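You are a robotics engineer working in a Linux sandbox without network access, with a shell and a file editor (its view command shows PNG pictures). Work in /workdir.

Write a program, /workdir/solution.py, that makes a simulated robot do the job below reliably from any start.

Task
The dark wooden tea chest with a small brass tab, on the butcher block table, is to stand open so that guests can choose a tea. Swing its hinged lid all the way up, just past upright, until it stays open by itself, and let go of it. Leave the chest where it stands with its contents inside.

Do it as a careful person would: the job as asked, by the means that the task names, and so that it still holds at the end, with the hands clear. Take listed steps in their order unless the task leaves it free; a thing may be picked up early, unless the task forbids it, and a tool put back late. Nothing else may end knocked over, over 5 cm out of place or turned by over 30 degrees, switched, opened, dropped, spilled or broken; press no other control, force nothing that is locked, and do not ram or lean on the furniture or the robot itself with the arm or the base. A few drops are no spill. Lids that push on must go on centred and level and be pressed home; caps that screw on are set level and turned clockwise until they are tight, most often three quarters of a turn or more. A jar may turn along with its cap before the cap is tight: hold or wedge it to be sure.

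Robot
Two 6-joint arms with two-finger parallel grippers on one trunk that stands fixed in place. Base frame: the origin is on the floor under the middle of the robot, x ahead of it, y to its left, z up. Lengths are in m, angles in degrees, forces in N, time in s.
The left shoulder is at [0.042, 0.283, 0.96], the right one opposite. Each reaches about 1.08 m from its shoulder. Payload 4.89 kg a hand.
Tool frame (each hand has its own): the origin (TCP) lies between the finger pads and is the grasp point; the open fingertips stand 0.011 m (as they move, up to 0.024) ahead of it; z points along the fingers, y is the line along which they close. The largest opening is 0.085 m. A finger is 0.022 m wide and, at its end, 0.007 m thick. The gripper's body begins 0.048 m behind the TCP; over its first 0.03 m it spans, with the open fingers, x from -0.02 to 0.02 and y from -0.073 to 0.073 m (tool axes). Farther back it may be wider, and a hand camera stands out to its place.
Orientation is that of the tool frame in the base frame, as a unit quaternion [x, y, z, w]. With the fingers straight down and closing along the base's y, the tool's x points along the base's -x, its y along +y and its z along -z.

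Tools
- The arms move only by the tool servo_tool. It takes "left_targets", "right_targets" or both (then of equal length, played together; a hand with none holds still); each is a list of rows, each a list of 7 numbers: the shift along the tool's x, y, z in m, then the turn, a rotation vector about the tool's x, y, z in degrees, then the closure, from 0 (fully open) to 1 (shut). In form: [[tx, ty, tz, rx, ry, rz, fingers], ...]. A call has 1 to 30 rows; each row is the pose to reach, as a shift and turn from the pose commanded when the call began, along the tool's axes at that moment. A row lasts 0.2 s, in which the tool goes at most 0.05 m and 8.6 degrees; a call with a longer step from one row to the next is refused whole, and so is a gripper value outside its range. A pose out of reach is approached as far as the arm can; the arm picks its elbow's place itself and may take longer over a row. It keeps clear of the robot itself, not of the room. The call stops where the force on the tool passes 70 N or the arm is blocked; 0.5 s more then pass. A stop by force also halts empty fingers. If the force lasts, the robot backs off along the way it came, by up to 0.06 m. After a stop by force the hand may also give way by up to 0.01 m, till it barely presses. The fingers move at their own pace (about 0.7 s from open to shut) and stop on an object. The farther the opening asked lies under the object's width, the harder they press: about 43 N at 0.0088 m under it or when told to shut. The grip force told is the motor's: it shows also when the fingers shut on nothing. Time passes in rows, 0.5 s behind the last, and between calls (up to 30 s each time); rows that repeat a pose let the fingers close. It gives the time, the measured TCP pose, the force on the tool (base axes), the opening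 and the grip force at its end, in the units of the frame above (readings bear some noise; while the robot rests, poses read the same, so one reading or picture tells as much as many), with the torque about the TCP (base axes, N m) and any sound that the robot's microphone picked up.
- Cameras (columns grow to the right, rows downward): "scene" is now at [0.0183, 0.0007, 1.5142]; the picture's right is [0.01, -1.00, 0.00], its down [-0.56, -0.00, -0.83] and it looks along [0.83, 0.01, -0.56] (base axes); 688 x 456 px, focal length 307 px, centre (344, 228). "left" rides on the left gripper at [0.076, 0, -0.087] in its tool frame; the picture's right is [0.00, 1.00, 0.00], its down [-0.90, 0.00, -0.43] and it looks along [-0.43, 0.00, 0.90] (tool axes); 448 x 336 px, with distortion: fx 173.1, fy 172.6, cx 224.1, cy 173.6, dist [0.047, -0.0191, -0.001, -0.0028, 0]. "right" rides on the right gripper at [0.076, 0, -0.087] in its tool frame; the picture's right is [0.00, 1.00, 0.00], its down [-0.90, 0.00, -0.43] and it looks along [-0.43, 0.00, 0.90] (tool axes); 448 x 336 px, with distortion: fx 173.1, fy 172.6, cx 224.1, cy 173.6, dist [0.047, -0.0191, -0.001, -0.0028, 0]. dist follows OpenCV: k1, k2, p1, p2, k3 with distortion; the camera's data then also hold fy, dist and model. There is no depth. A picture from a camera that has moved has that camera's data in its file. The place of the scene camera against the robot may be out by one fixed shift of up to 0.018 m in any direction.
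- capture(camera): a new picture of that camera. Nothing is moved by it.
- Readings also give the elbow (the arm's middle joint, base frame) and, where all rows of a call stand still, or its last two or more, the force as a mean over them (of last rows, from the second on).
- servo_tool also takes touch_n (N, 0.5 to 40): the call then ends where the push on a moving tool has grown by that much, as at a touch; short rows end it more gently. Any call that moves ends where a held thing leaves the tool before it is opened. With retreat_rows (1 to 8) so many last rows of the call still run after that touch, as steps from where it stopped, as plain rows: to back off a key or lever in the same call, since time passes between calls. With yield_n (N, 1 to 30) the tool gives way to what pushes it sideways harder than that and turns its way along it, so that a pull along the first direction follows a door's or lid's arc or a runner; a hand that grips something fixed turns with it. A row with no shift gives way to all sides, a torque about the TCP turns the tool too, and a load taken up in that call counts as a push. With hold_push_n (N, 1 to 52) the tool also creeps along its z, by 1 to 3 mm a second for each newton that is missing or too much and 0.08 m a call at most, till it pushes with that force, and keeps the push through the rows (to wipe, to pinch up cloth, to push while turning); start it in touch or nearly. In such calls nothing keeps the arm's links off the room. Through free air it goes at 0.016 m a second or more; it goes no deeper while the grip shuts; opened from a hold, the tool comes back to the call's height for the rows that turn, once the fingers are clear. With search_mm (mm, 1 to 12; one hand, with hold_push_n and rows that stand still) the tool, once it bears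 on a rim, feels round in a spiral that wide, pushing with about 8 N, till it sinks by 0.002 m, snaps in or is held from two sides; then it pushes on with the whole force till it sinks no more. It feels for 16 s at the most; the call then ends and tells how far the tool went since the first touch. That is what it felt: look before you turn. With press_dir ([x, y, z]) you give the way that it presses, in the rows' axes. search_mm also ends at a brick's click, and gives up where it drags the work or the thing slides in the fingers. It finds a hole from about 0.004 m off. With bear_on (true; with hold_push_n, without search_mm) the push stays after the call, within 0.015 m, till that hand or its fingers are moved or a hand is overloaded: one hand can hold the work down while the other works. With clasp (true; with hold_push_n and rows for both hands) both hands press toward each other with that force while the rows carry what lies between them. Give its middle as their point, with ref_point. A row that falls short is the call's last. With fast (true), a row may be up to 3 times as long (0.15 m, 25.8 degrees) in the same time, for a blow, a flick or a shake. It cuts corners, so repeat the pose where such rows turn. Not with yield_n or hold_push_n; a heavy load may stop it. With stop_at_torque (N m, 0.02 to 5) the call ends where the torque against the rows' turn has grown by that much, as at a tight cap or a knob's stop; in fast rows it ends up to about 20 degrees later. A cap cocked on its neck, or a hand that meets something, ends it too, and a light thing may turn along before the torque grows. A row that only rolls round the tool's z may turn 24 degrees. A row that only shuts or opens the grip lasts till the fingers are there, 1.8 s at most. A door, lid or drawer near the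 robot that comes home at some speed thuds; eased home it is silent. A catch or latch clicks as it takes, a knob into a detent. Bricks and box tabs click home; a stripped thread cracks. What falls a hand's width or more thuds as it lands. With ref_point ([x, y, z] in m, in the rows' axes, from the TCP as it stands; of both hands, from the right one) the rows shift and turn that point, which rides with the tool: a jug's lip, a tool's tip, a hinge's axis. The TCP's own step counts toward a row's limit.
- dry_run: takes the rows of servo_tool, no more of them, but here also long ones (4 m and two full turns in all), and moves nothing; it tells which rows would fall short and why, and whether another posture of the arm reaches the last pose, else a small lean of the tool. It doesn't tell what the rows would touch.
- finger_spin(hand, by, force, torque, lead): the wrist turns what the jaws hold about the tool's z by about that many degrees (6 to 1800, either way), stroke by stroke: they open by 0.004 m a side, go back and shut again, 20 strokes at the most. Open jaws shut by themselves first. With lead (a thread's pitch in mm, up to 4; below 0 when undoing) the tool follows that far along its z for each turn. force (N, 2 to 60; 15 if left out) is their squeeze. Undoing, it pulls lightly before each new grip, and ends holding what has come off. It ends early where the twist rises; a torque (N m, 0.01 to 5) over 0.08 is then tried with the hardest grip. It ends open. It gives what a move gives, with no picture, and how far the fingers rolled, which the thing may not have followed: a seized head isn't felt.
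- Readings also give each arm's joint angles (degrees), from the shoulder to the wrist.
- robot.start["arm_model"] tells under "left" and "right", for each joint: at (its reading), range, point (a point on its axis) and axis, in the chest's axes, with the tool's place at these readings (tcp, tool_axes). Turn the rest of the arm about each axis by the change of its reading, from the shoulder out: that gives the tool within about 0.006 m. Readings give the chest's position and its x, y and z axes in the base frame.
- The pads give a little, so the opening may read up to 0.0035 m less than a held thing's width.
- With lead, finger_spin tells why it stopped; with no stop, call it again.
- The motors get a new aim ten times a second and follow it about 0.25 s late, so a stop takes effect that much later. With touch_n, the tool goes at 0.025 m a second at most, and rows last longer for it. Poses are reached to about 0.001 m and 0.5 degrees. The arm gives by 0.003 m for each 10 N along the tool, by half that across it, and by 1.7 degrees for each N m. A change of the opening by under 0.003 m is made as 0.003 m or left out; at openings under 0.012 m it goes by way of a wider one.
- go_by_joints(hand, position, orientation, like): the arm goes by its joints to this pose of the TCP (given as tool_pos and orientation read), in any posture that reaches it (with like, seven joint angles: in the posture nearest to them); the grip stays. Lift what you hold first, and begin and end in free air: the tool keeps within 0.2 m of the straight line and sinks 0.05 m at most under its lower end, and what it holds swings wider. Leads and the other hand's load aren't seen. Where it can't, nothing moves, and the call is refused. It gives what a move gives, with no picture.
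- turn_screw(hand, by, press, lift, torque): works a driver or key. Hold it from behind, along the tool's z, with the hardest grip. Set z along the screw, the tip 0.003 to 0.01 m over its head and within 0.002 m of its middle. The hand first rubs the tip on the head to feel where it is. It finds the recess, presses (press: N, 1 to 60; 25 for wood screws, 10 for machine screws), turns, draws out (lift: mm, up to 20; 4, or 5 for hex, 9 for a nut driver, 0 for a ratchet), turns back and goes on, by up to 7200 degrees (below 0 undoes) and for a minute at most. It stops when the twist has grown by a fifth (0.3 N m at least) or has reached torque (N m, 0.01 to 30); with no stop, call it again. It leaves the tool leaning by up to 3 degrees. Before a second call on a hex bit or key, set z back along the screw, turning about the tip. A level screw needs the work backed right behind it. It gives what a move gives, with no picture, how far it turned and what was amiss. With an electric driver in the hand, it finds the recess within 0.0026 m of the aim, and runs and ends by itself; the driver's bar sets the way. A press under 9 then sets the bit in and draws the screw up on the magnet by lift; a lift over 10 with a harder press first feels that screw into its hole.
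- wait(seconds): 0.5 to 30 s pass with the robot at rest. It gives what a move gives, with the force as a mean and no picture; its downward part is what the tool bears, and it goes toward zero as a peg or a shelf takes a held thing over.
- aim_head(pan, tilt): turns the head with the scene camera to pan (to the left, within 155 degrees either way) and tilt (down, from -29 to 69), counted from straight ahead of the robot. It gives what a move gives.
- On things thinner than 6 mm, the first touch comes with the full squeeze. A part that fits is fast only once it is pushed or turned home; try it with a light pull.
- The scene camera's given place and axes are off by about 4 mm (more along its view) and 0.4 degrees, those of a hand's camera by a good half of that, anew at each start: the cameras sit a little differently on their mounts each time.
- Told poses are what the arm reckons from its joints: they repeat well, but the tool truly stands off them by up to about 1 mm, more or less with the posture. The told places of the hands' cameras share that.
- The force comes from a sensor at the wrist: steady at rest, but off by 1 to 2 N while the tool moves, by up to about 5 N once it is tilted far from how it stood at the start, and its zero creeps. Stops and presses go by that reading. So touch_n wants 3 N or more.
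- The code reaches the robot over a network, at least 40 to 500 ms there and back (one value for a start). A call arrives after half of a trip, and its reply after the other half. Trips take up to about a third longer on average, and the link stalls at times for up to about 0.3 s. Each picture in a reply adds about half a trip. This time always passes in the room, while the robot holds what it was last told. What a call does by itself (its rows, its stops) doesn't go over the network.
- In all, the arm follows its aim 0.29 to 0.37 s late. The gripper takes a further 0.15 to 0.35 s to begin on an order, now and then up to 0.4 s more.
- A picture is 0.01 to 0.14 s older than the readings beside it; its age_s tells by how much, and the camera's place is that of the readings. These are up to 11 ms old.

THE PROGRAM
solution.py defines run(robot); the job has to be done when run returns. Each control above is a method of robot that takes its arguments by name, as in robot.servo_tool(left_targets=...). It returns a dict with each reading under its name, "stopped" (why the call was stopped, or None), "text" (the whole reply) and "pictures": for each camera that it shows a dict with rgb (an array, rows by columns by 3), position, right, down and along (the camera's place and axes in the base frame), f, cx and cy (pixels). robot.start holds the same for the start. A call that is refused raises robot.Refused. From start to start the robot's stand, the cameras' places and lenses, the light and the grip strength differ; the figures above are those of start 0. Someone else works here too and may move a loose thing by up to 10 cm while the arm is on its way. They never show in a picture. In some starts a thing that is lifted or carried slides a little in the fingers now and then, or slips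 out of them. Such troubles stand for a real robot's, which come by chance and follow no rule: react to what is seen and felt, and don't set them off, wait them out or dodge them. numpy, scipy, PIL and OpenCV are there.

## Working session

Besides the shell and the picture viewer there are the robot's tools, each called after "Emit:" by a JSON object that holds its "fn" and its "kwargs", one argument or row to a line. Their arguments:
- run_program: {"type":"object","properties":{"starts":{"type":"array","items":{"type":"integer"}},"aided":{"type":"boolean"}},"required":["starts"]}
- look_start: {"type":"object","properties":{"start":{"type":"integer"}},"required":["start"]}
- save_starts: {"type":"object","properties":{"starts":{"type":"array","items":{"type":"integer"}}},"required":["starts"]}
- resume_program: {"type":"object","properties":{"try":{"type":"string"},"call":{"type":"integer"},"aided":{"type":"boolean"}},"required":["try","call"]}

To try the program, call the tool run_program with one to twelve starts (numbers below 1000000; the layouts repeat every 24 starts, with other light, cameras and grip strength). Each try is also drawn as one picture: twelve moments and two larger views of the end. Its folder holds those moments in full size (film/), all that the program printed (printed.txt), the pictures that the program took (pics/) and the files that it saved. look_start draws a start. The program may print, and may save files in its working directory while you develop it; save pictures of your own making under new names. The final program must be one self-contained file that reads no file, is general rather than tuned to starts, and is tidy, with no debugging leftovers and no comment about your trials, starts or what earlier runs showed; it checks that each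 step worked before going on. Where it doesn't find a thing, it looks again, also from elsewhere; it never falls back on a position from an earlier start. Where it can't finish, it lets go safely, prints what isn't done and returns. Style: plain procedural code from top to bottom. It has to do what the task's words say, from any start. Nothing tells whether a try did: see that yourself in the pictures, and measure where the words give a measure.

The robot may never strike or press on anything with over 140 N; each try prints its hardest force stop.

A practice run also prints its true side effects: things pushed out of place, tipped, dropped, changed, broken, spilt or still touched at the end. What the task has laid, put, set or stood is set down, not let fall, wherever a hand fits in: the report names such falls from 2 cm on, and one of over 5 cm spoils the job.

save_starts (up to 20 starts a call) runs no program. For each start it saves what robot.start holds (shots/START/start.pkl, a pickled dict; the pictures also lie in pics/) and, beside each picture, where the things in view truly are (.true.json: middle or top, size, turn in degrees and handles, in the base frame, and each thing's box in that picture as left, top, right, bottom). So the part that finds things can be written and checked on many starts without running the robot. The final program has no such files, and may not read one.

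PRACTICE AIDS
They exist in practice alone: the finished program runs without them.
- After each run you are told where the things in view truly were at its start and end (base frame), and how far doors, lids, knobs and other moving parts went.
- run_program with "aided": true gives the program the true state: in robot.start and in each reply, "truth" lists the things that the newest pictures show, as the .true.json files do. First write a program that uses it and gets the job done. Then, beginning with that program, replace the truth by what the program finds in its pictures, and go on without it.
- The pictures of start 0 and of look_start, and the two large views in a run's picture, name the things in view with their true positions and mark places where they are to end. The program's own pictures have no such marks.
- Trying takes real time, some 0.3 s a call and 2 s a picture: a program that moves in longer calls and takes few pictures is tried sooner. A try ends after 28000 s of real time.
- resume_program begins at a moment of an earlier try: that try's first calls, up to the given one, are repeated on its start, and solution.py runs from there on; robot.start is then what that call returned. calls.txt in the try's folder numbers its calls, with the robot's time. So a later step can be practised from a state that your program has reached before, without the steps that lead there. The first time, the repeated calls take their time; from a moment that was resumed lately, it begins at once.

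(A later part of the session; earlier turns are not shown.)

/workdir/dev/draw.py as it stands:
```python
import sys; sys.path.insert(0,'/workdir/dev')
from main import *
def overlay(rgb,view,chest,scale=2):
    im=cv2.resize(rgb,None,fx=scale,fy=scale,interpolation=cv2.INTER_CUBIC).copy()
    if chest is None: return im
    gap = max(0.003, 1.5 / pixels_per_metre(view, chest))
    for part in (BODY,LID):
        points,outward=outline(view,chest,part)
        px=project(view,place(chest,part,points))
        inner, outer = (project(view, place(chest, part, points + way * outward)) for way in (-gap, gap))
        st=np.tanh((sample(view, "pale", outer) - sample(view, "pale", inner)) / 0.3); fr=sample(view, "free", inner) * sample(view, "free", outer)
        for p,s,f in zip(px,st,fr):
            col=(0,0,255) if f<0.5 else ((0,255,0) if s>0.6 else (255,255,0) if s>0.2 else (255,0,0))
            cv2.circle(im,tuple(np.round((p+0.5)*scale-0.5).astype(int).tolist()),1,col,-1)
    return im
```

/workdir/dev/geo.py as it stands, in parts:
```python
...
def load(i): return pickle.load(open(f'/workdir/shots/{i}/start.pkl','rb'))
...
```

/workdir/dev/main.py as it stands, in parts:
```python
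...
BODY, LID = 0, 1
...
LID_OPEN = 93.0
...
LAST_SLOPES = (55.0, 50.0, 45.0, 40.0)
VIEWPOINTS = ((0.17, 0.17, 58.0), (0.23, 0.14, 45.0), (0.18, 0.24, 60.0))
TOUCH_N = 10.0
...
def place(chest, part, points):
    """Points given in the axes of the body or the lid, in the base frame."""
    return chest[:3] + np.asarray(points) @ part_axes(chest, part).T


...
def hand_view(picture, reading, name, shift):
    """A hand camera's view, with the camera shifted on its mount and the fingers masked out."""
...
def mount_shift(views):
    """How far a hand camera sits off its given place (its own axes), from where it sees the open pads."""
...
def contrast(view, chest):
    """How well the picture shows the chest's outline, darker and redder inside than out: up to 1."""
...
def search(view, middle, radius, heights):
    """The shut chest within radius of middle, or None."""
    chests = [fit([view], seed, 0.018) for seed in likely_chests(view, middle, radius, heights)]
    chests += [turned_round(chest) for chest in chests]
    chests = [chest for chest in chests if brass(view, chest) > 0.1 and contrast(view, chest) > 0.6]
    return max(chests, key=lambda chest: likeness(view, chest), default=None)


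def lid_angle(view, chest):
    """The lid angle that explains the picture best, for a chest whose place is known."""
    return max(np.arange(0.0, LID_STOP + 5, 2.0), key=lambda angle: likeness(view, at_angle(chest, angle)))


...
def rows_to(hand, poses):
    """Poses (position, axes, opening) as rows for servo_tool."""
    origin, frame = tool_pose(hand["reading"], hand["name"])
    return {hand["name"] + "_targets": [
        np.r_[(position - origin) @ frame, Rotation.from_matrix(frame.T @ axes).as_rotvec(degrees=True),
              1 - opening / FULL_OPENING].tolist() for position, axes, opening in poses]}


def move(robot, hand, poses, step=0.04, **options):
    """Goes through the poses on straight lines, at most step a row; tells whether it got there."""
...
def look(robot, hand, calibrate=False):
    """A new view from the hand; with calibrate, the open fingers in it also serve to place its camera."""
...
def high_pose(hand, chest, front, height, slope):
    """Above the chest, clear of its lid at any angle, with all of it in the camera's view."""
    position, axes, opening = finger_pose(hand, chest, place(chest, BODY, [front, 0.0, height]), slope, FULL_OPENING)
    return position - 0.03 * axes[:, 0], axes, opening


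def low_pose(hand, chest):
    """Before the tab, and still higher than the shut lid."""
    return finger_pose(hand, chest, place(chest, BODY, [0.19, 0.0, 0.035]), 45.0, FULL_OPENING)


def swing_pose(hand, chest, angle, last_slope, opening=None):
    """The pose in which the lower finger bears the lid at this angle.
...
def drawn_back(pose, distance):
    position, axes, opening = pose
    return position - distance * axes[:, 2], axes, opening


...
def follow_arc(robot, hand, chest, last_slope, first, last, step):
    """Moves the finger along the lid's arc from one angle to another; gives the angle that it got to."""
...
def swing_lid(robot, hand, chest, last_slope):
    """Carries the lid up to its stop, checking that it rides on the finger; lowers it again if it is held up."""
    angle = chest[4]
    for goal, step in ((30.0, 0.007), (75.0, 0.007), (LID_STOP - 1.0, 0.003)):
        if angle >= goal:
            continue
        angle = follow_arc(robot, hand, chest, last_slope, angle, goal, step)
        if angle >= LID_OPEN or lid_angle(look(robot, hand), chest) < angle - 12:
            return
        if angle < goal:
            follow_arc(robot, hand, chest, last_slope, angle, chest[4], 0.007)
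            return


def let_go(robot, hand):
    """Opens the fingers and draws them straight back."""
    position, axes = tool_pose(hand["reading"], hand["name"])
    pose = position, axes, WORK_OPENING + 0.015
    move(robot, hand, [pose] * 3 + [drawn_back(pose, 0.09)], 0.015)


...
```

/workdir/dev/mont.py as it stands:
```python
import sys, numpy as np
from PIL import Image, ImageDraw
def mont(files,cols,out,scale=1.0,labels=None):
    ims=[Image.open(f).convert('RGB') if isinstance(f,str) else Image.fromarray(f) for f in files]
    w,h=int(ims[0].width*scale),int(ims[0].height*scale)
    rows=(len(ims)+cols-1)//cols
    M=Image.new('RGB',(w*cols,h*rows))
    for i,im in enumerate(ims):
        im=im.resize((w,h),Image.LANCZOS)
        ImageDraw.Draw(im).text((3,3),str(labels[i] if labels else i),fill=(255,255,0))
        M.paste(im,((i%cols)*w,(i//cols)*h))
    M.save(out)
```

Emit:
{"fn": "run_program", "kwargs": {
  "starts": [200,201,202,203,205,206,207,208,209,210,211,212]
}}

```text
start 200: the program ran to its end; ended at 70 s after 32 calls; force stops 0; side effects: none; picture: runs/013_start200/film.png
truly, at the start (base frame, m): tea chest lid middle [0.756, 0.022, 0.959], turned to -0.0 degrees (shut 0.0, open 100.0)
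truly, at the end (base frame, m): tea chest lid middle [0.803, -0.025, 1.004], turned to 100.0 degrees (shut 0.0, open 100.0)
truly, parts that move: tea chest lid turns from 0 (shut) to 100 (open) degrees: -0 at the start, -0 to 100 on the way, 100 at the end
SCENARIO miss0
survey (array([  0.795,  -0.017,   0.949, 135.254,   0.   ]), 0.81, 0.3)
reach_under_tab [  0.781  -0.003   0.952 135.298   0.   ]
survey (array([  0.794,  -0.016,   0.95 , 135.046,   0.   ]), 0.81, 0.3)
reach_under_tab [  0.795  -0.016   0.952 135.311   0.   ]
search None
survey (array([  0.797,  -0.018,   0.951, 135.3  ,  97.294]), 0.93, 0.08)
The tea chest stands open.

start 201: the program ran to its end; ended at 64 s after 34 calls; force stops 0; side effects: none; picture: runs/013_start201/film.png
truly, at the start (base frame, m): tea chest lid middle [0.792, -0.014, 0.959], turned to -0.0 degrees (shut 0.0, open 100.0)
truly, at the end (base frame, m): tea chest lid middle [0.839, -0.061, 1.004], turned to 100.0 degrees (shut 0.0, open 100.0)
truly, parts that move: tea chest lid turns from 0 (shut) to 100 (open) degrees: -0 at the start, -0 to 100 on the way, 100 at the end
SCENARIO held86.0
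survey (array([  0.829,  -0.051,   0.95 , 134.98 ,   0.   ]), 0.8, 0.3)
reach_under_tab [  0.829  -0.051   0.951 135.133   0.   ]
move (True, 31.1, None, [0.7, 3.0, -0.7], ['heard: thud'])
follow_arc (np.float64(86.0), np.float64(0.0), np.float64(0.0))
survey (array([  0.828,  -0.051,   0.95 , 135.071,   0.   ]), 0.81, 0.3)
reach_under_tab [  0.829  -0.052   0.951 135.117   0.   ]
search None
survey (array([  0.83 ,  -0.052,   0.952, 134.973,  97.499]), 0.93, 0.09)
The tea chest stands open.

start 202: the program ran to its end; ended at 74 s after 32 calls; force stops 0; side effects: none; picture: runs/013_start202/film.png
truly, at the start (base frame, m): tea chest lid middle [0.792, 0.057, 0.959], turned to -0.0 degrees (shut 0.0, open 100.0)
truly, at the end (base frame, m): tea chest lid middle [0.839, 0.01, 1.004], turned to 100.0 degrees (shut 0.0, open 100.0); black tea sachet middle [0.738, 0.001, 0.926], turned -133.0 degrees
truly, parts that move: tea chest lid turns from 0 (shut) to 100 (open) degrees: -0 at the start, -0 to 100 on the way, 100 at the end
SCENARIO held70.0
survey (array([  0.829,   0.021,   0.949, 134.855,   0.   ]), 0.84, 0.3)
reach_under_tab [  0.83    0.021   0.952 134.972   0.   ]
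move (True, 32.8, None, [4.4, 2.9, 2.7], ['heard: thud'])
follow_arc (np.float64(70.0), np.float64(0.0), np.float64(0.0))
survey (array([  0.829,   0.021,   0.95 , 134.868,   0.   ]), 0.84, 0.3)
reach_under_tab [  0.83    0.02    0.952 134.923   0.   ]
search None
survey (array([  0.831,   0.019,   0.95 , 134.794,  98.118]), 0.94, 0.02)
The tea chest stands open.

start 203: the program ran to its end; ended at 55 s after 31 calls; force stops 0; side effects: none; picture: runs/013_start203/film.png
truly, at the start (base frame, m): tea chest lid middle [0.756, 0.022, 0.959], turned to -0.0 degrees (shut 0.0, open 100.0)
truly, at the end (base frame, m): tea chest lid middle [0.803, -0.025, 1.004], turned to 100.0 degrees (shut 0.0, open 100.0); black tea sachet middle [0.702, -0.034, 0.926], turned -133.0 degrees
truly, parts that move: tea chest lid turns from 0 (shut) to 100 (open) degrees: -0 at the start, -0 to 100 on the way, 100 at the end
SCENARIO miss1
survey (array([  0.794,  -0.014,   0.951, 135.14 ,   0.   ]), 0.81, 0.3)
reach_under_tab [  0.766  -0.042   0.952 135.174   0.   ]
survey (array([  0.794,  -0.014,   0.95 , 135.183,   0.   ]), 0.87, 0.3)
reach_under_tab [  0.794  -0.015   0.952 135.298   0.   ]
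search None
survey (array([  0.796,  -0.016,   0.952, 135.089,  97.523]), 0.94, 0.0)
The tea chest stands open.

start 205: the program ran to its end; ended at 61 s after 33 calls; force stops 0; side effects: none; picture: runs/013_start205/film.png
truly, at the start (base frame, m): tea chest lid middle [0.792, 0.057, 0.959], turned to -0.0 degrees (shut 0.0, open 100.0)
truly, at the end (base frame, m): tea chest lid middle [0.838, 0.011, 1.004], turned to 100.0 degrees (shut 0.0, open 100.0)
truly, parts that move: tea chest lid turns from 0 (shut) to 100 (open) degrees: -0 at the start, -0 to 100 on the way, 100 at the end
SCENARIO miss1
survey (array([  0.828,   0.02 ,   0.948, 134.604,   0.   ]), 0.83, 0.3)
reach_under_tab [  0.8    -0.009   0.95  134.957   0.   ]
survey (array([  0.828,   0.02 ,   0.949, 134.582,   0.   ]), 0.83, 0.3)
reach_under_tab [  0.829   0.019   0.95  134.926   0.   ]
search None
survey (array([  0.83 ,   0.018,   0.95 , 134.62 ,  97.695]), 0.94, 0.02)
The tea chest stands open.

start 206: the program ran to its end; ended at 61 s after 32 calls; force stops 0; side effects: none; picture: runs/013_start206/film.png
truly, at the start (base frame, m): tea chest lid middle [0.756, 0.022, 0.959], turned to -0.0 degrees (shut 0.0, open 100.0)
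truly, at the end (base frame, m): tea chest lid middle [0.803, -0.025, 1.004], turned to 100.0 degrees (shut 0.0, open 100.0); black tea sachet middle [0.702, -0.035, 0.926], turned -134.0 degrees
truly, parts that move: tea chest lid turns from 0 (shut) to 100 (open) degrees: -0 at the start, -0 to 100 on the way, 100 at the end
SCENARIO held70.0
survey (array([  0.793,  -0.016,   0.95 , 134.903,   0.   ]), 0.77, 0.3)
reach_under_tab [  0.792  -0.015   0.952 135.036   0.   ]
move (True, 27.3, None, [-0.2, 1.8, -1.1], ['heard: thud'])
follow_arc (np.float64(70.0), np.float64(0.0), np.float64(0.0))
survey (array([  0.794,  -0.016,   0.95 , 134.807,   0.   ]), 0.78, 0.3)
reach_under_tab [  0.793  -0.016   0.952 134.891   0.   ]
search None
survey (array([  0.796,  -0.019,   0.951, 134.881,  97.007]), 0.92, 0.1)
The tea chest stands open.

start 207: the program ran to its end; ended at 49 s after 30 calls; force stops 0; side effects: none; picture: runs/013_start207/film.png
truly, at the start (base frame, m): tea chest lid middle [0.792, -0.014, 0.959], turned to -0.0 degrees (shut 0.0, open 100.0)
truly, at the end (base frame, m): tea chest lid middle [0.838, -0.06, 1.004], turned to 100.0 degrees (shut 0.0, open 100.0)
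truly, parts that move: tea chest lid turns from 0 (shut) to 100 (open) degrees: -0 at the start, -0 to 100 on the way, 100 at the end
SCENARIO held8.0
survey (array([  0.829,  -0.051,   0.949, 134.821,   0.   ]), 0.71, 0.3)
reach_under_tab [  0.83   -0.052   0.95  135.26    0.   ]
move (True, 16.2, None, [1.8, 0.8, -0.8], ['heard: thud'])
follow_arc (np.float64(8.0), np.float64(0.0), np.float64(0.0))
survey (array([  0.829,  -0.051,   0.949, 134.926,   0.   ]), 0.72, 0.3)
reach_under_tab [  0.83   -0.051   0.95  135.165   0.   ]
search None
survey (array([  0.832,  -0.054,   0.95 , 135.295,  97.202]), 0.92, 0.0)
The tea chest stands open.

start 208: the program ran to its end; ended at 64 s after 34 calls; force stops 0; side effects: none; picture: runs/013_start208/film.png
truly, at the start (base frame, m): tea chest lid middle [0.792, 0.057, 0.959], turned to -0.0 degrees (shut 0.0, open 100.0)
truly, at the end (base frame, m): tea chest lid middle [0.838, 0.01, 1.004], turned to 100.0 degrees (shut 0.0, open 100.0); black tea sachet middle [0.738, 0.001, 0.926], turned -133.0 degrees
truly, parts that move: tea chest lid turns from 0 (shut) to 100 (open) degrees: -0 at the start, -0 to 100 on the way, 100 at the end
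SCENARIO held86.0
survey (array([  0.831,   0.02 ,   0.95 , 135.137,   0.   ]), 0.81, 0.3)
reach_under_tab [  0.83    0.021   0.952 135.475   0.   ]
move (True, 30.8, None, [1.4, 0.2, 1.9], ['heard: thud'])
follow_arc (np.float64(86.0), np.float64(0.0), np.float64(0.0))
survey (array([  0.831,   0.02 ,   0.95 , 135.599,   0.   ]), 0.84, 0.3)
reach_under_tab [  0.831   0.02    0.952 135.496   0.   ]
search None
survey (array([  0.833,   0.019,   0.951, 135.467,  97.427]), 0.94, 0.03)
The tea chest stands open.

start 209: the program ran to its end; ended at 64 s after 25 calls; force stops 0; side effects: none; picture: runs/013_start209/film.png
truly, at the start (base frame, m): tea chest lid middle [0.756, 0.022, 0.959], turned to -0.0 degrees (shut 0.0, open 100.0)
truly, at the end (base frame, m): tea chest lid middle [0.803, -0.025, 1.004], turned to 100.0 degrees (shut 0.0, open 100.0)
truly, parts that move: tea chest lid turns from 0 (shut) to 100 (open) degrees: -0 at the start, -0 to 100 on the way, 100 at the end
SCENARIO short84.0
survey (array([  0.793,  -0.016,   0.95 , 134.888,   0.   ]), 0.83, 0.3)
reach_under_tab [  0.794  -0.016   0.951 135.265   0.   ]
search None
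survey (array([  0.795,  -0.017,   0.951, 135.008,  81.975]), 0.92, 0.05)
reach_under_tab [  0.795  -0.016   0.951 135.135  82.824]
search None
survey (array([  0.796,  -0.018,   0.951, 135.126,  97.356]), 0.93, 0.04)
The tea chest stands open.

start 210: the program ran to its end; ended at 57 s after 25 calls; force stops 0; side effects: none; picture: runs/013_start210/film.png
truly, at the start (base frame, m): tea chest lid middle [0.827, 0.022, 0.959], turned to -0.0 degrees (shut 0.0, open 100.0)
truly, at the end (base frame, m): tea chest lid middle [0.874, -0.025, 1.004], turned to 100.0 degrees (shut 0.0, open 100.0); black tea sachet middle [0.773, -0.035, 0.926], turned -133.0 degrees
truly, parts that move: tea chest lid turns from 0 (shut) to 100 (open) degrees: -0 at the start, -0 to 100 on the way, 100 at the end
SCENARIO short84.0
survey (array([  0.865,  -0.015,   0.951, 135.04 ,   0.   ]), 0.83, 0.3)
reach_under_tab [  0.865  -0.015   0.952 135.164   0.   ]
search None
survey (array([  0.867,  -0.017,   0.953, 134.966,  81.175]), 0.93, 0.07)
reach_under_tab [  0.866  -0.016   0.952 135.131  82.212]
search None
survey (array([  0.867,  -0.017,   0.952, 135.051,  97.189]), 0.94, 0.04)
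The tea chest stands open.

start 211: the program ran to its end; ended at 62 s after 31 calls; force stops 0; side effects: none; picture: runs/013_start211/film.png
truly, at the start (base frame, m): tea chest lid middle [0.756, 0.022, 0.959], turned to -0.0 degrees (shut 0.0, open 100.0)
truly, at the end (base frame, m): tea chest lid middle [0.803, -0.025, 1.004], turned to 100.0 degrees (shut 0.0, open 100.0)
truly, parts that move: tea chest lid turns from 0 (shut) to 100 (open) degrees: -0 at the start, -0 to 100 on the way, 100 at the end
SCENARIO miss1
survey (array([  0.792,  -0.015,   0.95 , 134.871,   0.   ]), 0.76, 0.3)
reach_under_tab [  0.765  -0.044   0.951 135.132   0.   ]
survey (array([  0.793,  -0.015,   0.95 , 134.988,   0.   ]), 0.78, 0.3)
reach_under_tab [  0.794  -0.016   0.951 135.097   0.   ]
search None
survey (array([  0.796,  -0.018,   0.95 , 134.839,  96.877]), 0.93, 0.04)
The tea chest stands open.

start 212: the program ran to its end; ended at 55 s after 29 calls; force stops 0; side effects: none; picture: runs/013_start212/film.png
truly, at the start (base frame, m): tea chest lid middle [0.756, 0.022, 0.959], turned to -0.0 degrees (shut 0.0, open 100.0)
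truly, at the end (base frame, m): tea chest lid middle [0.803, -0.025, 1.004], turned to 100.0 degrees (shut 0.0, open 100.0); black tea sachet middle [0.703, -0.035, 0.926], turned -133.0 degrees
truly, parts that move: tea chest lid turns from 0 (shut) to 100 (open) degrees: -0 at the start, -0 to 100 on the way, 100 at the end
SCENARIO short80.0
survey (array([  0.794,  -0.015,   0.95 , 135.103,   0.   ]), 0.81, 0.3)
reach_under_tab [  0.795  -0.015   0.952 135.191   0.   ]
move (True, 25.1, None, [0.3, 0.1, -0.2], ['heard: thud'])
survey (array([  0.795,  -0.016,   0.95 , 135.055,   0.   ]), 0.81, 0.3)
reach_under_tab [  0.795  -0.016   0.952 135.259   0.   ]
search None
survey (array([  0.797,  -0.018,   0.951, 135.117,  97.252]), 0.93, 0.05)
The tea chest stands open.
```

```bash
cd /workdir && python - <<'EOF'
s=open('dev/main.py').read()
s=s.replace('''        if angle < goal:
            follow_arc(robot, hand, chest, last_slope, angle, chest[4], 0.007)
            return
''','''        if angle < goal:
            angle = follow_arc(robot, hand, chest, last_slope, angle, min(angle, chest[4] + 9.0), 0.007)
            follow_arc(robot, hand, chest, last_slope, angle, chest[4] - 3.0, 0.001)
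            return
''')
open('dev/main.py','w').write(s)
EOF
cat > dev/tail_push.py <<'EOF'
_run2 = run
def run(robot):
    rng = np.random.default_rng(int(robot.start["pictures"]["scene"]["rgb"].sum()))
    G = globals(); f = find_chest; used = []
    ways = {"front": ([-0.045, 0], [0.09, 0], 0), "back": ([0.16, 0], [0.01, 0], 0), "far": ([0.05, 0.165], [0.05, 0.035], 90),
            "near": ([0.05, -0.165], [0.05, -0.035], 90), "turnA": ([-0.045, 0.14], [0.06, 0.14], 0), "turnB": ([-0.045, -0.14], [0.06, -0.14], 0)}
    key = list(ways)[rng.integers(len(ways))]
    print("SCENARIO", key)
    def g(robot, hands):
        c = f(robot, hands)
        if used: return c
        used.append(1); h = hands[1]
        a, b, turn = ways[key]
        Q = Rotation.from_euler("Z", c[3] + turn - 180 if not turn else c[3] - 90, degrees=True).as_matrix() @ np.diag([-1., 1, -1])
        P = lambda xy, z: np.r_[place(c, BODY, [xy[0], xy[1], 0])[:2], z]
        o = 0.085 if not turn else 0.06
        move(robot, h, [(P(a, 1.05), Q, o)]); move(robot, h, [(P(a, 0.945), Q, o)], 0.02, touch_n=15)
        move(robot, h, [(P(b, 0.945), Q, o)], 0.008)
        back = np.array(b) + 0.1 * (np.array(a) - b)
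        move(robot, h, [(P(back, 0.945), Q, o), (P(back, 1.05), Q, o), h["rest"]])
        return c
    G["find_chest"] = g
    _run2(robot)
EOF
(cat dev/main.py dev/tail_short.py dev/tail_push.py) > solution.py && python -c "import solution" && python - <<'EOF'
import pickle,numpy as np
for i in range(213,250):
    d=pickle.load(open(f'/workdir/shots/{i}/start.pkl','rb'))
    print(i,["front","back","far","near","turnA","turnB"][np.random.default_rng(int(d["pictures"]["scene"]["rgb"].sum())).integers(6)],end='; ')
EOF
```

```text
213 near; 214 far; 215 far; 216 turnA; 217 turnB; 218 near; 219 far; 220 near; 221 front; 222 far; 223 front; 224 turnB; 225 front; 226 turnA; 227 near; 228 near; 229 back; 230 back; 231 back; 232 far; 233 turnB; 234 turnB; 235 turnB; 236 turnA; 237 front; 238 far; 239 turnB; 240 turnB; 241 near; 242 back; 243 back; 244 turnA; 245 far; 246 front; 247 far; 248 far; 249 far; 
```

Emit:
{"fn": "run_program", "kwargs": {
  "starts": [213,214,216,221,224,229,234,226]
}}

```text
start 213: the program ran to its end; ended at 20 s after 12 calls; force stops 1, the hardest at 99 N; side effects: tea chest lid is still touched; tea chest lid was not taken as far as it goes; picture: runs/014_start213/film.png
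truly, at the start (base frame, m): tea chest lid middle [0.756, 0.022, 0.959], turned to -0.0 degrees (shut 0.0, open 100.0)
truly, at the end (base frame, m): tea chest lid middle [0.758, 0.021, 0.959], turned to -0.0 degrees (shut 0.0, open 100.0); tea chest middle [0.758, 0.021, 0.931], turned -135.0 degrees; cast iron skillet middle [0.604, -0.044, 0.609], turned -78.0 degrees; glass pot lid middle [0.59, 0.018, 0.615], turned -135.0 degrees; lid middle [0.915, 0.46, 0.977], turned -135.0 degrees; small screw-top jar middle [0.915, 0.46, 0.945], turned -135.0 degrees; screw-top jar middle [0.82, 0.488, 0.975], turned -135.0 degrees
truly, parts that move: tea chest lid turns from 0 (shut) to 100 (open) degrees: -0 at the start, -0 to -0 on the way, -0 at the end
SCENARIO near
move (False, 5.3, None, [-0.2, 0.2, -0.4], ['right hand out of reach, approached as far as the arm can: row 11 (row 11: joint 3 at its end (1 is at the shoulder); short by 0.008 m and 1.0 degrees)'])
move (False, 6.4, None, [-0.3, 0.9, 0.3], ['right hand out of reach, approached as far as the arm can: row 1 (row 1: joint 3 at its end (1 is at the shoulder); short by 0.01 m and 1.0 degrees)'])
move (False, 11.7, None, [-16.9, -4.5, 59.4], [])
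move (False, 12.7, 'stopped in row 2 (right hand): the force on the tool passed its limit at 99 N (the readings are from after the stop); the commanded pose is now the measured one', [0.3, -2.7, 6.6], [])
survey (array([  0.796,  -0.015,   0.951, 134.751,   0.   ]), 0.81, 0.11)
reachable NO
reachable NO
reachable NO
reachable NO
Not done: the tea chest is not open; its lid is out of reach.

start 214: the program ran to its end; ended at 61 s after 24 calls; force stops 0; side effects: tea chest was pushed out of place; picture: runs/014_start214/film.png
truly, at the start (base frame, m): tea chest lid middle [0.756, 0.022, 0.959], turned to -0.0 degrees (shut 0.0, open 100.0); lid middle [0.82, 0.488, 1.037], turned -135.0 degrees
truly, at the end (base frame, m): tea chest lid middle [0.866, 0.042, 1.004], turned to 100.0 degrees (shut 0.0, open 100.0); lid middle [0.82, 0.488, 1.037], turned -135.0 degrees
truly, parts that move: tea chest lid turns from 0 (shut) to 100 (open) degrees: -0 at the start, -0 to 100 on the way, 100 at the end
SCENARIO far
survey (array([  0.856,   0.05 ,   0.95 , 135.262,   0.   ]), 0.66, 0.3)
reach_under_tab [  0.857   0.05    0.951 135.433   0.   ]
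search None
survey (array([  0.859,   0.047,   0.951, 135.366,  96.993]), 0.93, 0.0)
The tea chest stands open.

start 216: the program ran to its end; ended at 57 s after 24 calls; force stops 0; side effects: none; picture: runs/014_start216/film.png
truly, at the start (base frame, m): tea chest lid middle [0.792, -0.014, 0.959], turned to -0.0 degrees (shut 0.0, open 100.0); lid middle [0.856, 0.453, 1.037], turned -135.0 degrees
truly, at the end (base frame, m): tea chest lid middle [0.796, -0.036, 1.004], turned to 100.0 degrees (shut 0.0, open 100.0); black tea sachet middle [0.697, -0.013, 0.926], turned -151.0 degrees; lid middle [0.856, 0.453, 1.037], turned -135.0 degrees
truly, parts that move: tea chest lid turns from 0 (shut) to 100 (open) degrees: -0 at the start, -0 to 100 on the way, 100 at the end
SCENARIO turnA
survey (array([  0.79 ,  -0.023,   0.949, 116.879,   0.   ]), 0.81, 0.3)
reach_under_tab [  0.791  -0.024   0.951 117.128   0.   ]
search None
survey (array([  0.792,  -0.026,   0.95 , 117.044,  97.258]), 0.95, 0.03)
The tea chest stands open.

start 221: the program ran to its end; ended at 51 s after 24 calls; force stops 0; side effects: tea chest was pushed out of place; picture: runs/014_start221/film.png
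truly, at the start (base frame, m): tea chest lid middle [0.756, 0.022, 0.959], turned to -0.0 degrees (shut 0.0, open 100.0)
truly, at the end (base frame, m): tea chest lid middle [0.738, 0.04, 1.004], turned to 100.0 degrees (shut 0.0, open 100.0); black tea sachet middle [0.637, 0.031, 0.926], turned -134.0 degrees; mint sachet middle [0.692, 0.086, 0.926], turned -133.0 degrees; tea chest middle [0.692, 0.086, 0.931], turned -135.0 degrees; mint sachet middle [0.692, 0.086, 0.921], turned -134.0 degrees
truly, parts that move: tea chest lid turns from 0 (shut) to 100 (open) degrees: -0 at the start, -0 to 100 on the way, 100 at the end
SCENARIO front
survey (array([  0.728,   0.049,   0.949, 134.659,   0.   ]), 0.83, 0.3)
reach_under_tab [  0.729   0.048   0.95  134.878   0.   ]
search None
survey (array([  0.73 ,   0.047,   0.95 , 134.483,  97.674]), 0.95, 0.0)
The tea chest stands open.

start 224: the program ran to its end; ended at 65 s after 41 calls; force stops 1, the hardest at 79 N; side effects: tea chest lid was not taken as far as it goes; picture: runs/014_start224/film.png
truly, at the start (base frame, m): tea chest lid middle [0.756, 0.022, 0.959], turned to -0.0 degrees (shut 0.0, open 100.0)
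truly, at the end (base frame, m): tea chest lid middle [0.757, 0.021, 0.959], turned to -0.0 degrees (shut 0.0, open 100.0); tea chest middle [0.758, 0.02, 0.931], turned -135.0 degrees
truly, parts that move: tea chest lid turns from 0 (shut) to 100 (open) degrees: -0 at the start, -0 to 53.9 on the way, -0 at the end
SCENARIO turnB
move (False, 5.2, None, [-0.7, 0.2, 0.2], ['right hand out of reach, approached as far as the arm can: row 12 (row 12: joint 3 at its end (1 is at the shoulder); short by 0.02 m and 1.0 degrees)'])
move (False, 6.3, None, [-0.9, 0.7, 0.1], ['right hand out of reach, approached as far as the arm can: row 1 (row 1: joint 3 at its end (1 is at the shoulder); short by 0.01 m and 1.0 degrees)'])
move (False, 7.7, None, [-1.2, 0.2, 0.6], ['right hand out of reach, approached as far as the arm can: row 3 (row 3: joint 3 at its end (1 is at the shoulder); short by 0.009 m and 1.0 degrees)'])
move (False, 8.6, None, [-1.3, 0.2, -0.5], ['right hand out of reach, approached as far as the arm can: row 1 (row 1: joint 3 at its end (1 is at the shoulder); short by 0.03 m and 2.0 degrees)'])
survey (array([  0.794,  -0.015,   0.949, 135.039,   0.   ]), 0.79, 0.3)
reachable NO
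reach_under_tab [  0.794  -0.015   0.95  135.244   0.   ]
move (False, 26.4, "stopped in row 12 (left hand): the force on the tool changed by as much as was asked (hand on the other arm); the commanded pose now lies on the row's line, as far along as the tool got", [-2.5, 0.1, -1.7], [])
follow_arc (30.0, 75.0, np.float64(52.5))
follow_arc (np.float64(52.5), np.float64(9.0), np.float64(9.0))
follow_arc (np.float64(9.0), np.float64(-3.0), np.float64(-3.0))
survey (array([  0.795,  -0.015,   0.95 , 135.184,   0.   ]), 0.82, 0.3)
reach_under_tab [  0.795  -0.015   0.951 135.352   0.   ]
move (False, 57.3, "stopped in row 11 (left hand): the force on the tool changed by as much as was asked (hand on the other arm); the commanded pose now lies on the row's line, as far along as the tool got", [-4.7, 0.5, -1.3], [])
follow_arc (30.0, 75.0, np.float64(52.5))
move (False, 60.3, None, [17.3, -25.8, -49.4], ['heard: thud'])
move (False, 61.2, 'stopped in row 2 (left hand): the force on the tool passed its limit at 79 N (the readings are from after the stop) (hand on the other arm); the commanded pose is now the measured one', [-4.7, -2.4, -7.9], [])
survey (array([  0.797,  -0.016,   0.952, 135.654,   0.   ]), 0.86, 0.3)
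reachable NO
reachable NO
reachable NO
reachable NO
move (False, 65.1, None, [0.4, 0.3, -0.3], [])
Not done: the tea chest is not open; its lid is out of reach.

start 229: the program ran to its end; ended at 26 s after 14 calls; force stops 0; side effects: tea chest was pushed out of place; tea chest lid was not taken as far as it goes; picture: runs/014_start229/film.png
truly, at the start (base frame, m): tea chest lid middle [0.792, 0.057, 0.959], turned to -0.0 degrees (shut 0.0, open 100.0); lid middle [0.855, 0.523, 1.037], turned -135.0 degrees; tea chest middle [0.792, 0.057, 0.931], turned -135.0 degrees; screw-top jar middle [0.855, 0.523, 0.975], turned -135.0 degrees
truly, at the end (base frame, m): tea chest lid middle [0.864, -0.016, 0.959], turned to -0.0 degrees (shut 0.0, open 100.0); tea chest middle [0.864, -0.017, 0.931], turned -135.0 degrees; cast iron skillet middle [0.639, -0.009, 0.609], turned -78.0 degrees; glass pot lid middle [0.626, 0.053, 0.615], turned -135.0 degrees; lid middle [0.855, 0.523, 1.037], turned -135.0 degrees; screw-top jar middle [0.855, 0.523, 0.975], turned -135.0 degrees
truly, parts that move: tea chest lid turns from 0 (shut) to 100 (open) degrees: -0 at the start, -0 to -0 on the way, -0 at the end
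SCENARIO back
move (False, 5.5, None, [-0.8, 0.3, 0.7], ['right hand out of reach, approached as far as the arm can: row 12 (row 12: joint 3 at its end (1 is at the shoulder); short by 0.019 m and 2.0 degrees)'])
move (False, 16.9, None, [-0.2, 0.1, -0.3], ['right hand out of reach, approached as far as the arm can: row 2 (row 2: joint 3 at its end (1 is at the shoulder); short by 0.024 m and 0.0 degrees)'])
move (False, 21.4, None, [-2.2, -0.1, 0.1], ['left hand out of reach, approached as far as the arm can: row 1 (row 1: the arm would meet the other arm; short by 0.004 m and 0.0 degrees)'])
search None
survey (array([  0.901,  -0.053,   0.952, 134.986,   0.   ]), 0.65, 0.3)
reachable NO
reachable NO
reachable NO
reachable NO
Not done: the tea chest is not open; its lid is out of reach.

start 234: the program ran to its end; ended at 173 s after 103 calls; force stops 0; side effects: tea chest lid was not taken as far as it goes; picture: runs/014_start234/film.png
truly, at the start (base frame, m): tea chest lid middle [0.827, 0.022, 0.959], turned to -0.0 degrees (shut 0.0, open 100.0)
truly, at the end (base frame, m): tea chest lid middle [0.829, 0.019, 0.959], turned to -0.0 degrees (shut 0.0, open 100.0); tea chest middle [0.83, 0.019, 0.931], turned -135.0 degrees
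truly, parts that move: tea chest lid turns from 0 (shut) to 100 (open) degrees: -0 at the start, -0 to 32.8 on the way, -0 at the end
)
survey (array([  0.866,  -0.015,   0.949, 135.479,   0.   ]), 0.79, 0.3)
reachable NO
reachable NO
reach_under_tab [  0.867  -0.015   0.95  135.861   0.   ]
move (False, 75.2, "stopped in row 13 (left hand): the force on the tool changed by as much as was asked (hand on the other arm); the commanded pose now lies on the row's line, as far along as the tool got", [0.2, 0.9, -1.5], [])
follow_arc (np.float64(0.0), 30.0, np.float64(27.27272727272727))
follow_arc (np.float64(27.27272727272727), np.float64(9.0), np.float64(9.0))
follow_arc (np.float64(9.0), np.float64(-3.0), np.float64(-3.0))
survey (array([  0.866,  -0.015,   0.949, 135.53 ,   0.   ]), 0.8, 0.3)
reachable NO
reachable NO
reach_under_tab [  0.867  -0.015   0.95  135.965   0.   ]
move (False, 101.2, "stopped in row 13 (left hand): the force on the tool changed by as much as was asked (hand on the other arm); the commanded pose now lies on the row's line, as far along as the tool got", [-0.2, 0.1, -1.6], [])
follow_arc (np.float64(0.0), 30.0, np.float64(27.27272727272727))
follow_arc (np.float64(27.27272727272727), np.float64(9.0), np.float64(9.0))
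follow_arc (np.float64(9.0), np.float64(-3.0), np.float64(-3.0))
survey (array([  0.867,  -0.016,   0.949, 135.671,   0.   ]), 0.8, 0.3)
reachable NO
reach_under_tab [  0.867  -0.016   0.951 135.919   0.   ]
move (False, 128.1, "stopped in row 4 (left hand): the force on the tool changed by as much as was asked (hand on the other arm); the commanded pose now lies on the row's line, as far along as the tool got", [-0.2, 0.1, -0.6], [])
follow_arc (30.0, 75.0, np.float64(30.0))
follow_arc (np.float64(30.0), np.float64(9.0), np.float64(9.0))
move (True, 137.8, None, [0.7, -0.8, 0.3], ['heard: thud'])
follow_arc (np.float64(9.0), np.float64(-3.0), np.float64(-3.0))
survey (array([  0.867,  -0.016,   0.949, 135.741,   0.   ]), 0.8, 0.3)
reachable NO
reachable NO
reach_under_tab [  0.868  -0.016   0.951 135.996   0.   ]
move (False, 155.9, "stopped in row 5 (left hand): the force on the tool changed by as much as was asked (hand on the other arm); the commanded pose now lies on the row's line, as far along as the tool got", [0.4, -0.6, -0.1], [])
follow_arc (30.0, 75.0, np.float64(32.8125))
follow_arc (np.float64(32.8125), np.float64(9.0), np.float64(9.0))
follow_arc (np.float64(9.0), np.float64(-3.0), np.float64(-3.0))
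survey (array([  0.868,  -0.016,   0.949, 135.762,   0.   ]), 0.81, 0.3)
Not done: the tea chest is not open; its lid does not stay open.

start 226: the program ran to its end; ended at 53 s after 24 calls; force stops 0; side effects: none; picture: runs/014_start226/film.png
truly, at the start (base frame, m): tea chest lid middle [0.792, 0.057, 0.959], turned to -0.0 degrees (shut 0.0, open 100.0)
truly, at the end (base frame, m): tea chest lid middle [0.794, 0.036, 1.004], turned to 100.0 degrees (shut 0.0, open 100.0)
truly, parts that move: tea chest lid turns from 0 (shut) to 100 (open) degrees: -0 at the start, -0 to 100 on the way, 100 at the end
SCENARIO turnA
survey (array([  0.788,   0.049,   0.949, 116.55 ,   0.   ]), 0.83, 0.3)
reach_under_tab [  0.789   0.048   0.95  116.736   0.   ]
search None
survey (array([  0.79 ,   0.046,   0.95 , 116.604,  97.59 ]), 0.95, 0.02)
The tea chest stands open.
```

```bash
cd /workdir && python - <<'EOF'
import sys,glob; sys.path.insert(0,'dev')
from mont import mont
fs=[];lb=[]
for s in (213,224,229,234):
    f=sorted(glob.glob(f'runs/014_start{s}/film/*.png'))
    for k in (4,7,11): fs.append(f[k]); lb.append(f'{s} {f[k].split("/")[-1]}')
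mont(fs,3,'dev/m1.png',0.8,lb)
EOF
head -12 runs/014_start234/printed.txt | cut -c1-260
```

```text
SCENARIO turnB
move (False, 5.3, None, [-0.3, -0.1, 0.0], ['right hand out of reach, approached as far as the arm can: row 12 (row 12: joint 3 at its end (1 is at the shoulder); short by 0.02 m and 1.0 degrees)'])
move (False, 6.4, None, [-0.1, -0.2, 0.1], ['right hand out of reach, approached as far as the arm can: row 1 (row 1: joint 3 at its end (1 is at the shoulder); short by 0.011 m and 1.0 degrees)'])
move (False, 7.5, None, [0.0, -0.3, 0.2], ['right hand out of reach, approached as far as the arm can: row 2 (row 2: joint 3 at its end (1 is at the shoulder); short by 0.008 m and 1.0 degrees)'])
move (False, 8.5, None, [0.1, -0.2, 0.1], ['right hand out of reach, approached as far as the arm can: row 1 (row 1: joint 3 at its end (1 is at the shoulder); short by 0.031 m and 2.0 degrees)'])
survey (array([  0.865,  -0.014,   0.949, 135.513,   0.   ]), 0.79, 0.3)
reachable NO
reachable NO
reachable NO
reach_under_tab [  0.865  -0.014   0.951 135.72    0.   ]
move (False, 23.5, "stopped in row 13 (left hand): the force on the tool changed by as much as was asked (hand on the other arm); the commanded pose now lies on the row's line, as far along as the tool got", [0.5, -0.4, -1.3], [])
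follow_arc (np.float64(0.0), 30.0, np.float64(24.545454545454543))
```

View /workdir/dev/m1.png

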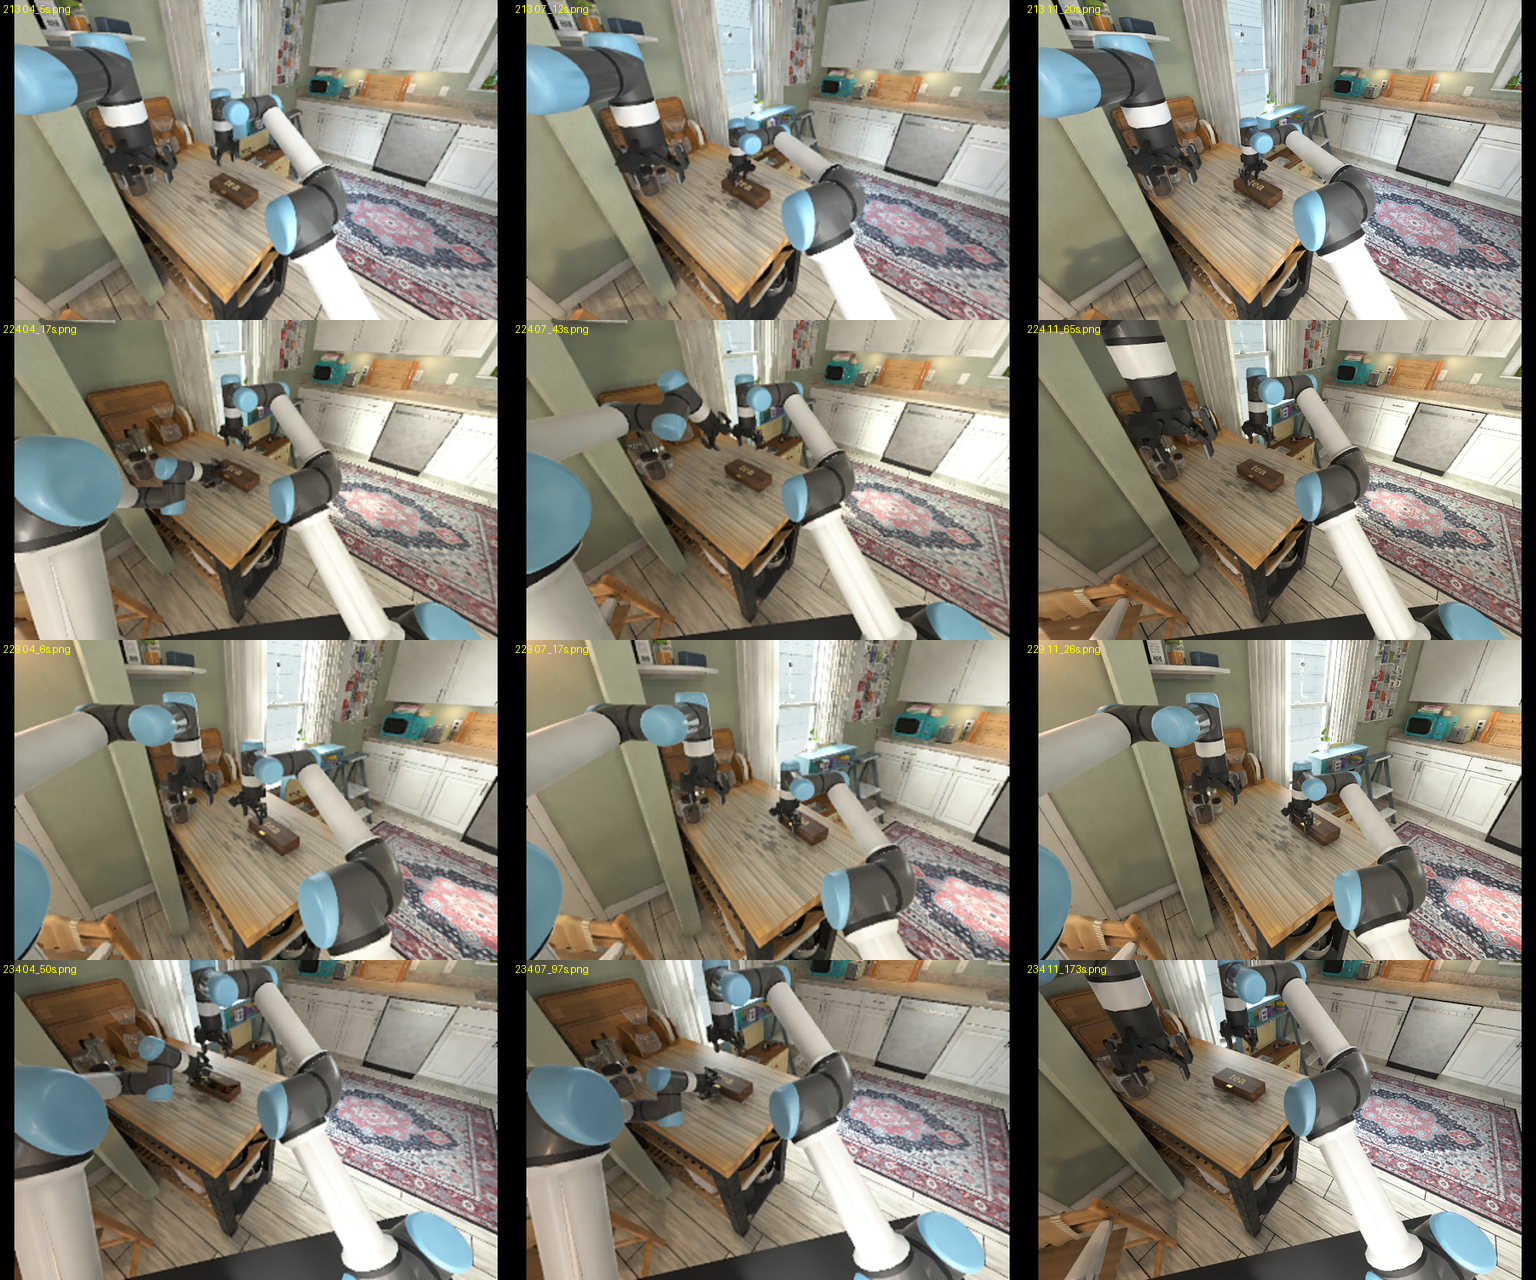

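```bash
cd /workdir && cat > dev/t6.py <<'EOF'
import sys,glob,pickle,time,json; sys.path.insert(0,'/workdir/dev')
from draw import *
from mont import mont
ims=[];lb=[]
for f,k in [('014_start214',2),('012_start22',2),('007_start9',1),('013_start207',1)]:
    log=pickle.load(open(f'/workdir/runs/{f}/log.pkl','rb'))
    L=[l for l in log if l[2]=='left']
    s=mount_shift([hand_view(*l,np.zeros(3)) for l in L[:2]])
    v=hand_view(*L[k],s)
    c=search(v,(0.8,0.02),0.18,0.954+np.array([-.025,0,.025]))
    ims.append(overlay(L[k][0]['rgb'],v,c,4)[0:900,600:1400]); lb.append(f'{f} {contrast(v,c):.2f}')
mont(ims,2,'/workdir/dev/m1.png',0.8,lb)
EOF
python dev/t6.py
```

```text
(no output)
```

View /workdir/dev/m1.png

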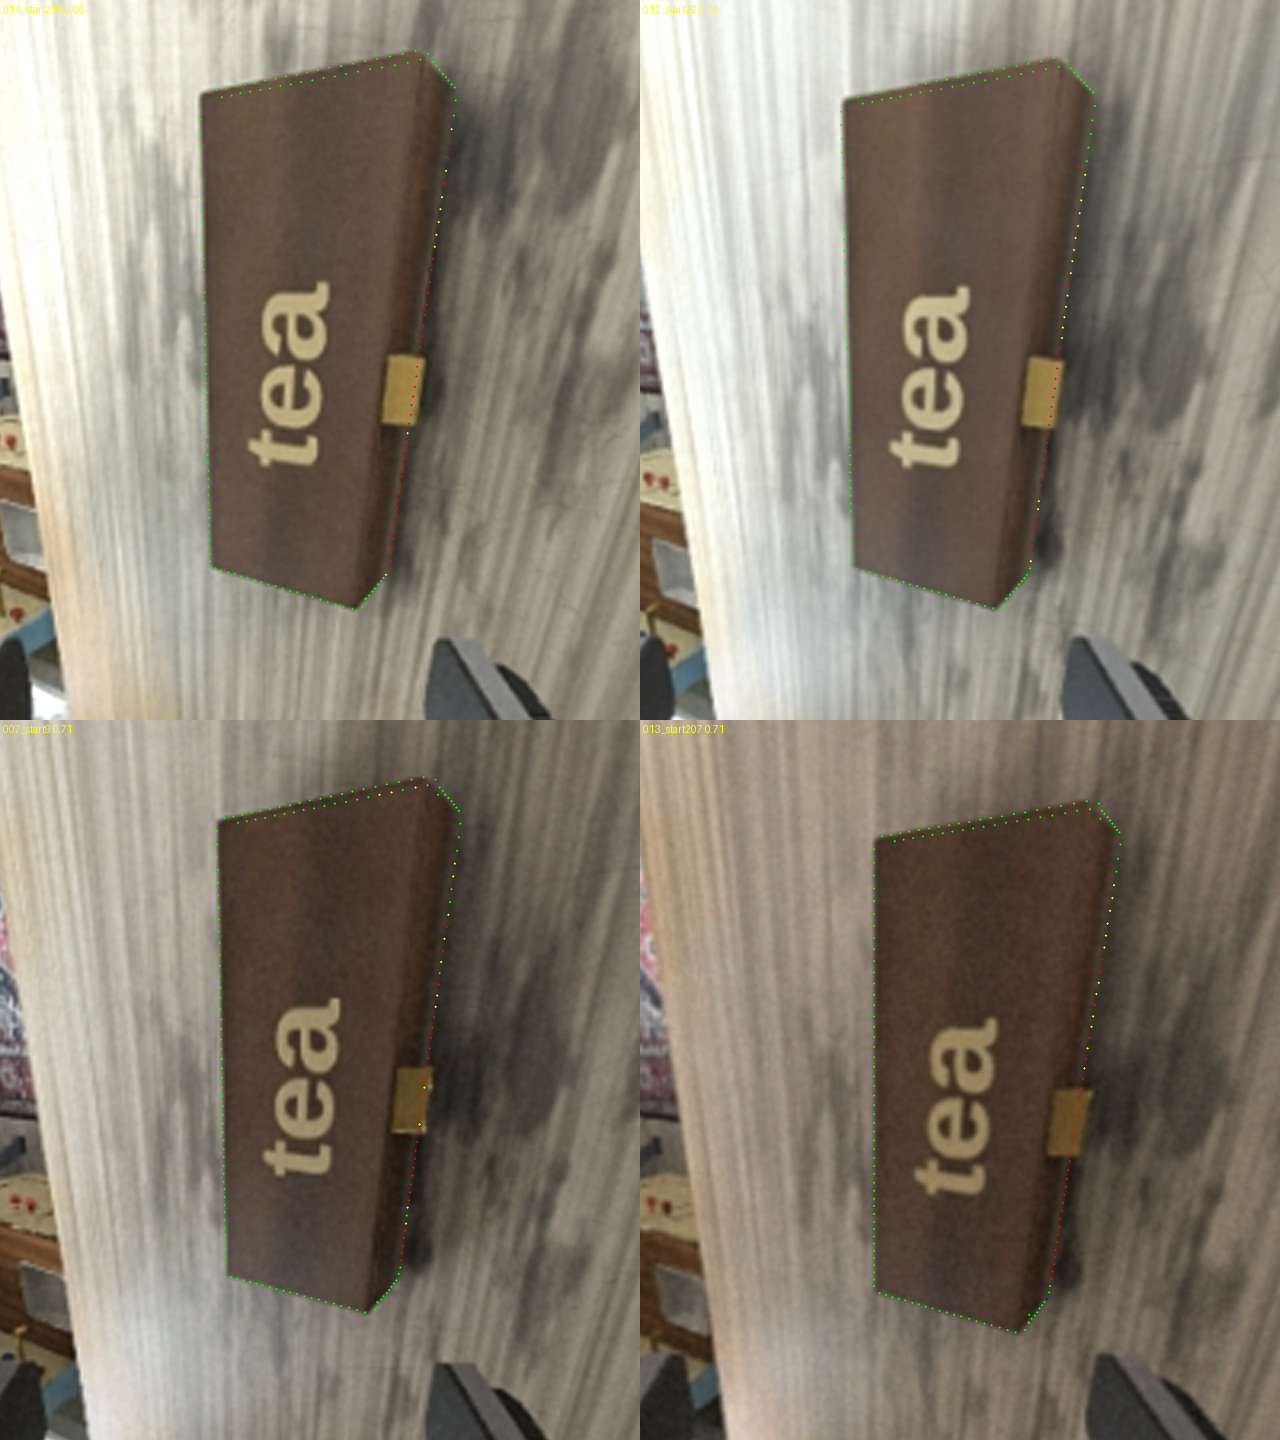

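```bash
cd /workdir && python - <<'EOF'
s=open('dev/main.py').read()
s=s.replace('''        if angle >= LID_OPEN or lid_angle(look(robot, hand), chest) < angle - 12:
            return
        if angle < goal:
            angle = follow_arc(robot, hand, chest, last_slope, angle, min(angle, chest[4] + 9.0), 0.007)
            follow_arc(robot, hand, chest, last_slope, angle, chest[4] - 3.0, 0.001)
            return
''','''        if angle >= LID_OPEN:
            return
        if angle < goal:
            angle = follow_arc(robot, hand, chest, last_slope, angle, min(angle, chest[4] + 9.0), 0.007)
            follow_arc(robot, hand, chest, last_slope, angle, chest[4] - 3.0, 0.001)
            return
        if lid_angle(look(robot, hand), chest) < angle - 12:
            return
''')
s=s.replace('''    move(robot, hand, [pose] * 3 + [drawn_back(pose, 0.09)], 0.015)
''','''    move(robot, hand, [pose] * 3 + [drawn_back(pose, 0.09)], 0.015, touch_n=2 * TOUCH_N)
''')
s=s.replace('''VIEWPOINTS = ((0.17, 0.17, 58.0), (0.23, 0.14, 45.0), (0.18, 0.24, 60.0))''','''VIEWPOINTS = ((0.22, 0.15, 50.0), (0.17, 0.17, 58.0), (0.26, 0.20, 45.0))''')
open('dev/main.py','w').write(s)
EOF
cat > dev/tail_reach.py <<'EOF'
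_run2 = run
def run(robot):
    rng = np.random.default_rng(int(robot.start["pictures"]["scene"]["rgb"].sum()))
    G = globals(); f = reach_under_tab; used = []
    def g(robot, hand, chest, view, ls):
        if not used and REACH:
            used.append(1)
            for dh in (-25, 0, 25):
                row = []
                for a in range(0, 360, 45):
                    c = chest + [0.1 * np.cos(np.radians(a)), 0.1 * np.sin(np.radians(a)), 0, dh, 0]
                    row.append(next((s for s in LAST_SLOPES if "every row is in reach" in robot.dry_run(**rows_to(hand, [high_pose(hand, c, *VIEWPOINTS[0]), low_pose(hand, c)] + [swing_pose(hand, c, an, s) for an in (0, 50, 103)]))["text"]), None))
                print("REACH", dh, row)
        return f(robot, hand, chest, view, ls)
    G["reach_under_tab"] = g
    _run2(robot)
EOF
(cat dev/main.py dev/tail_short.py; echo REACH=True; cat dev/tail_reach.py) > solution.py && python -c "import solution"
```

```text
(no output)
```

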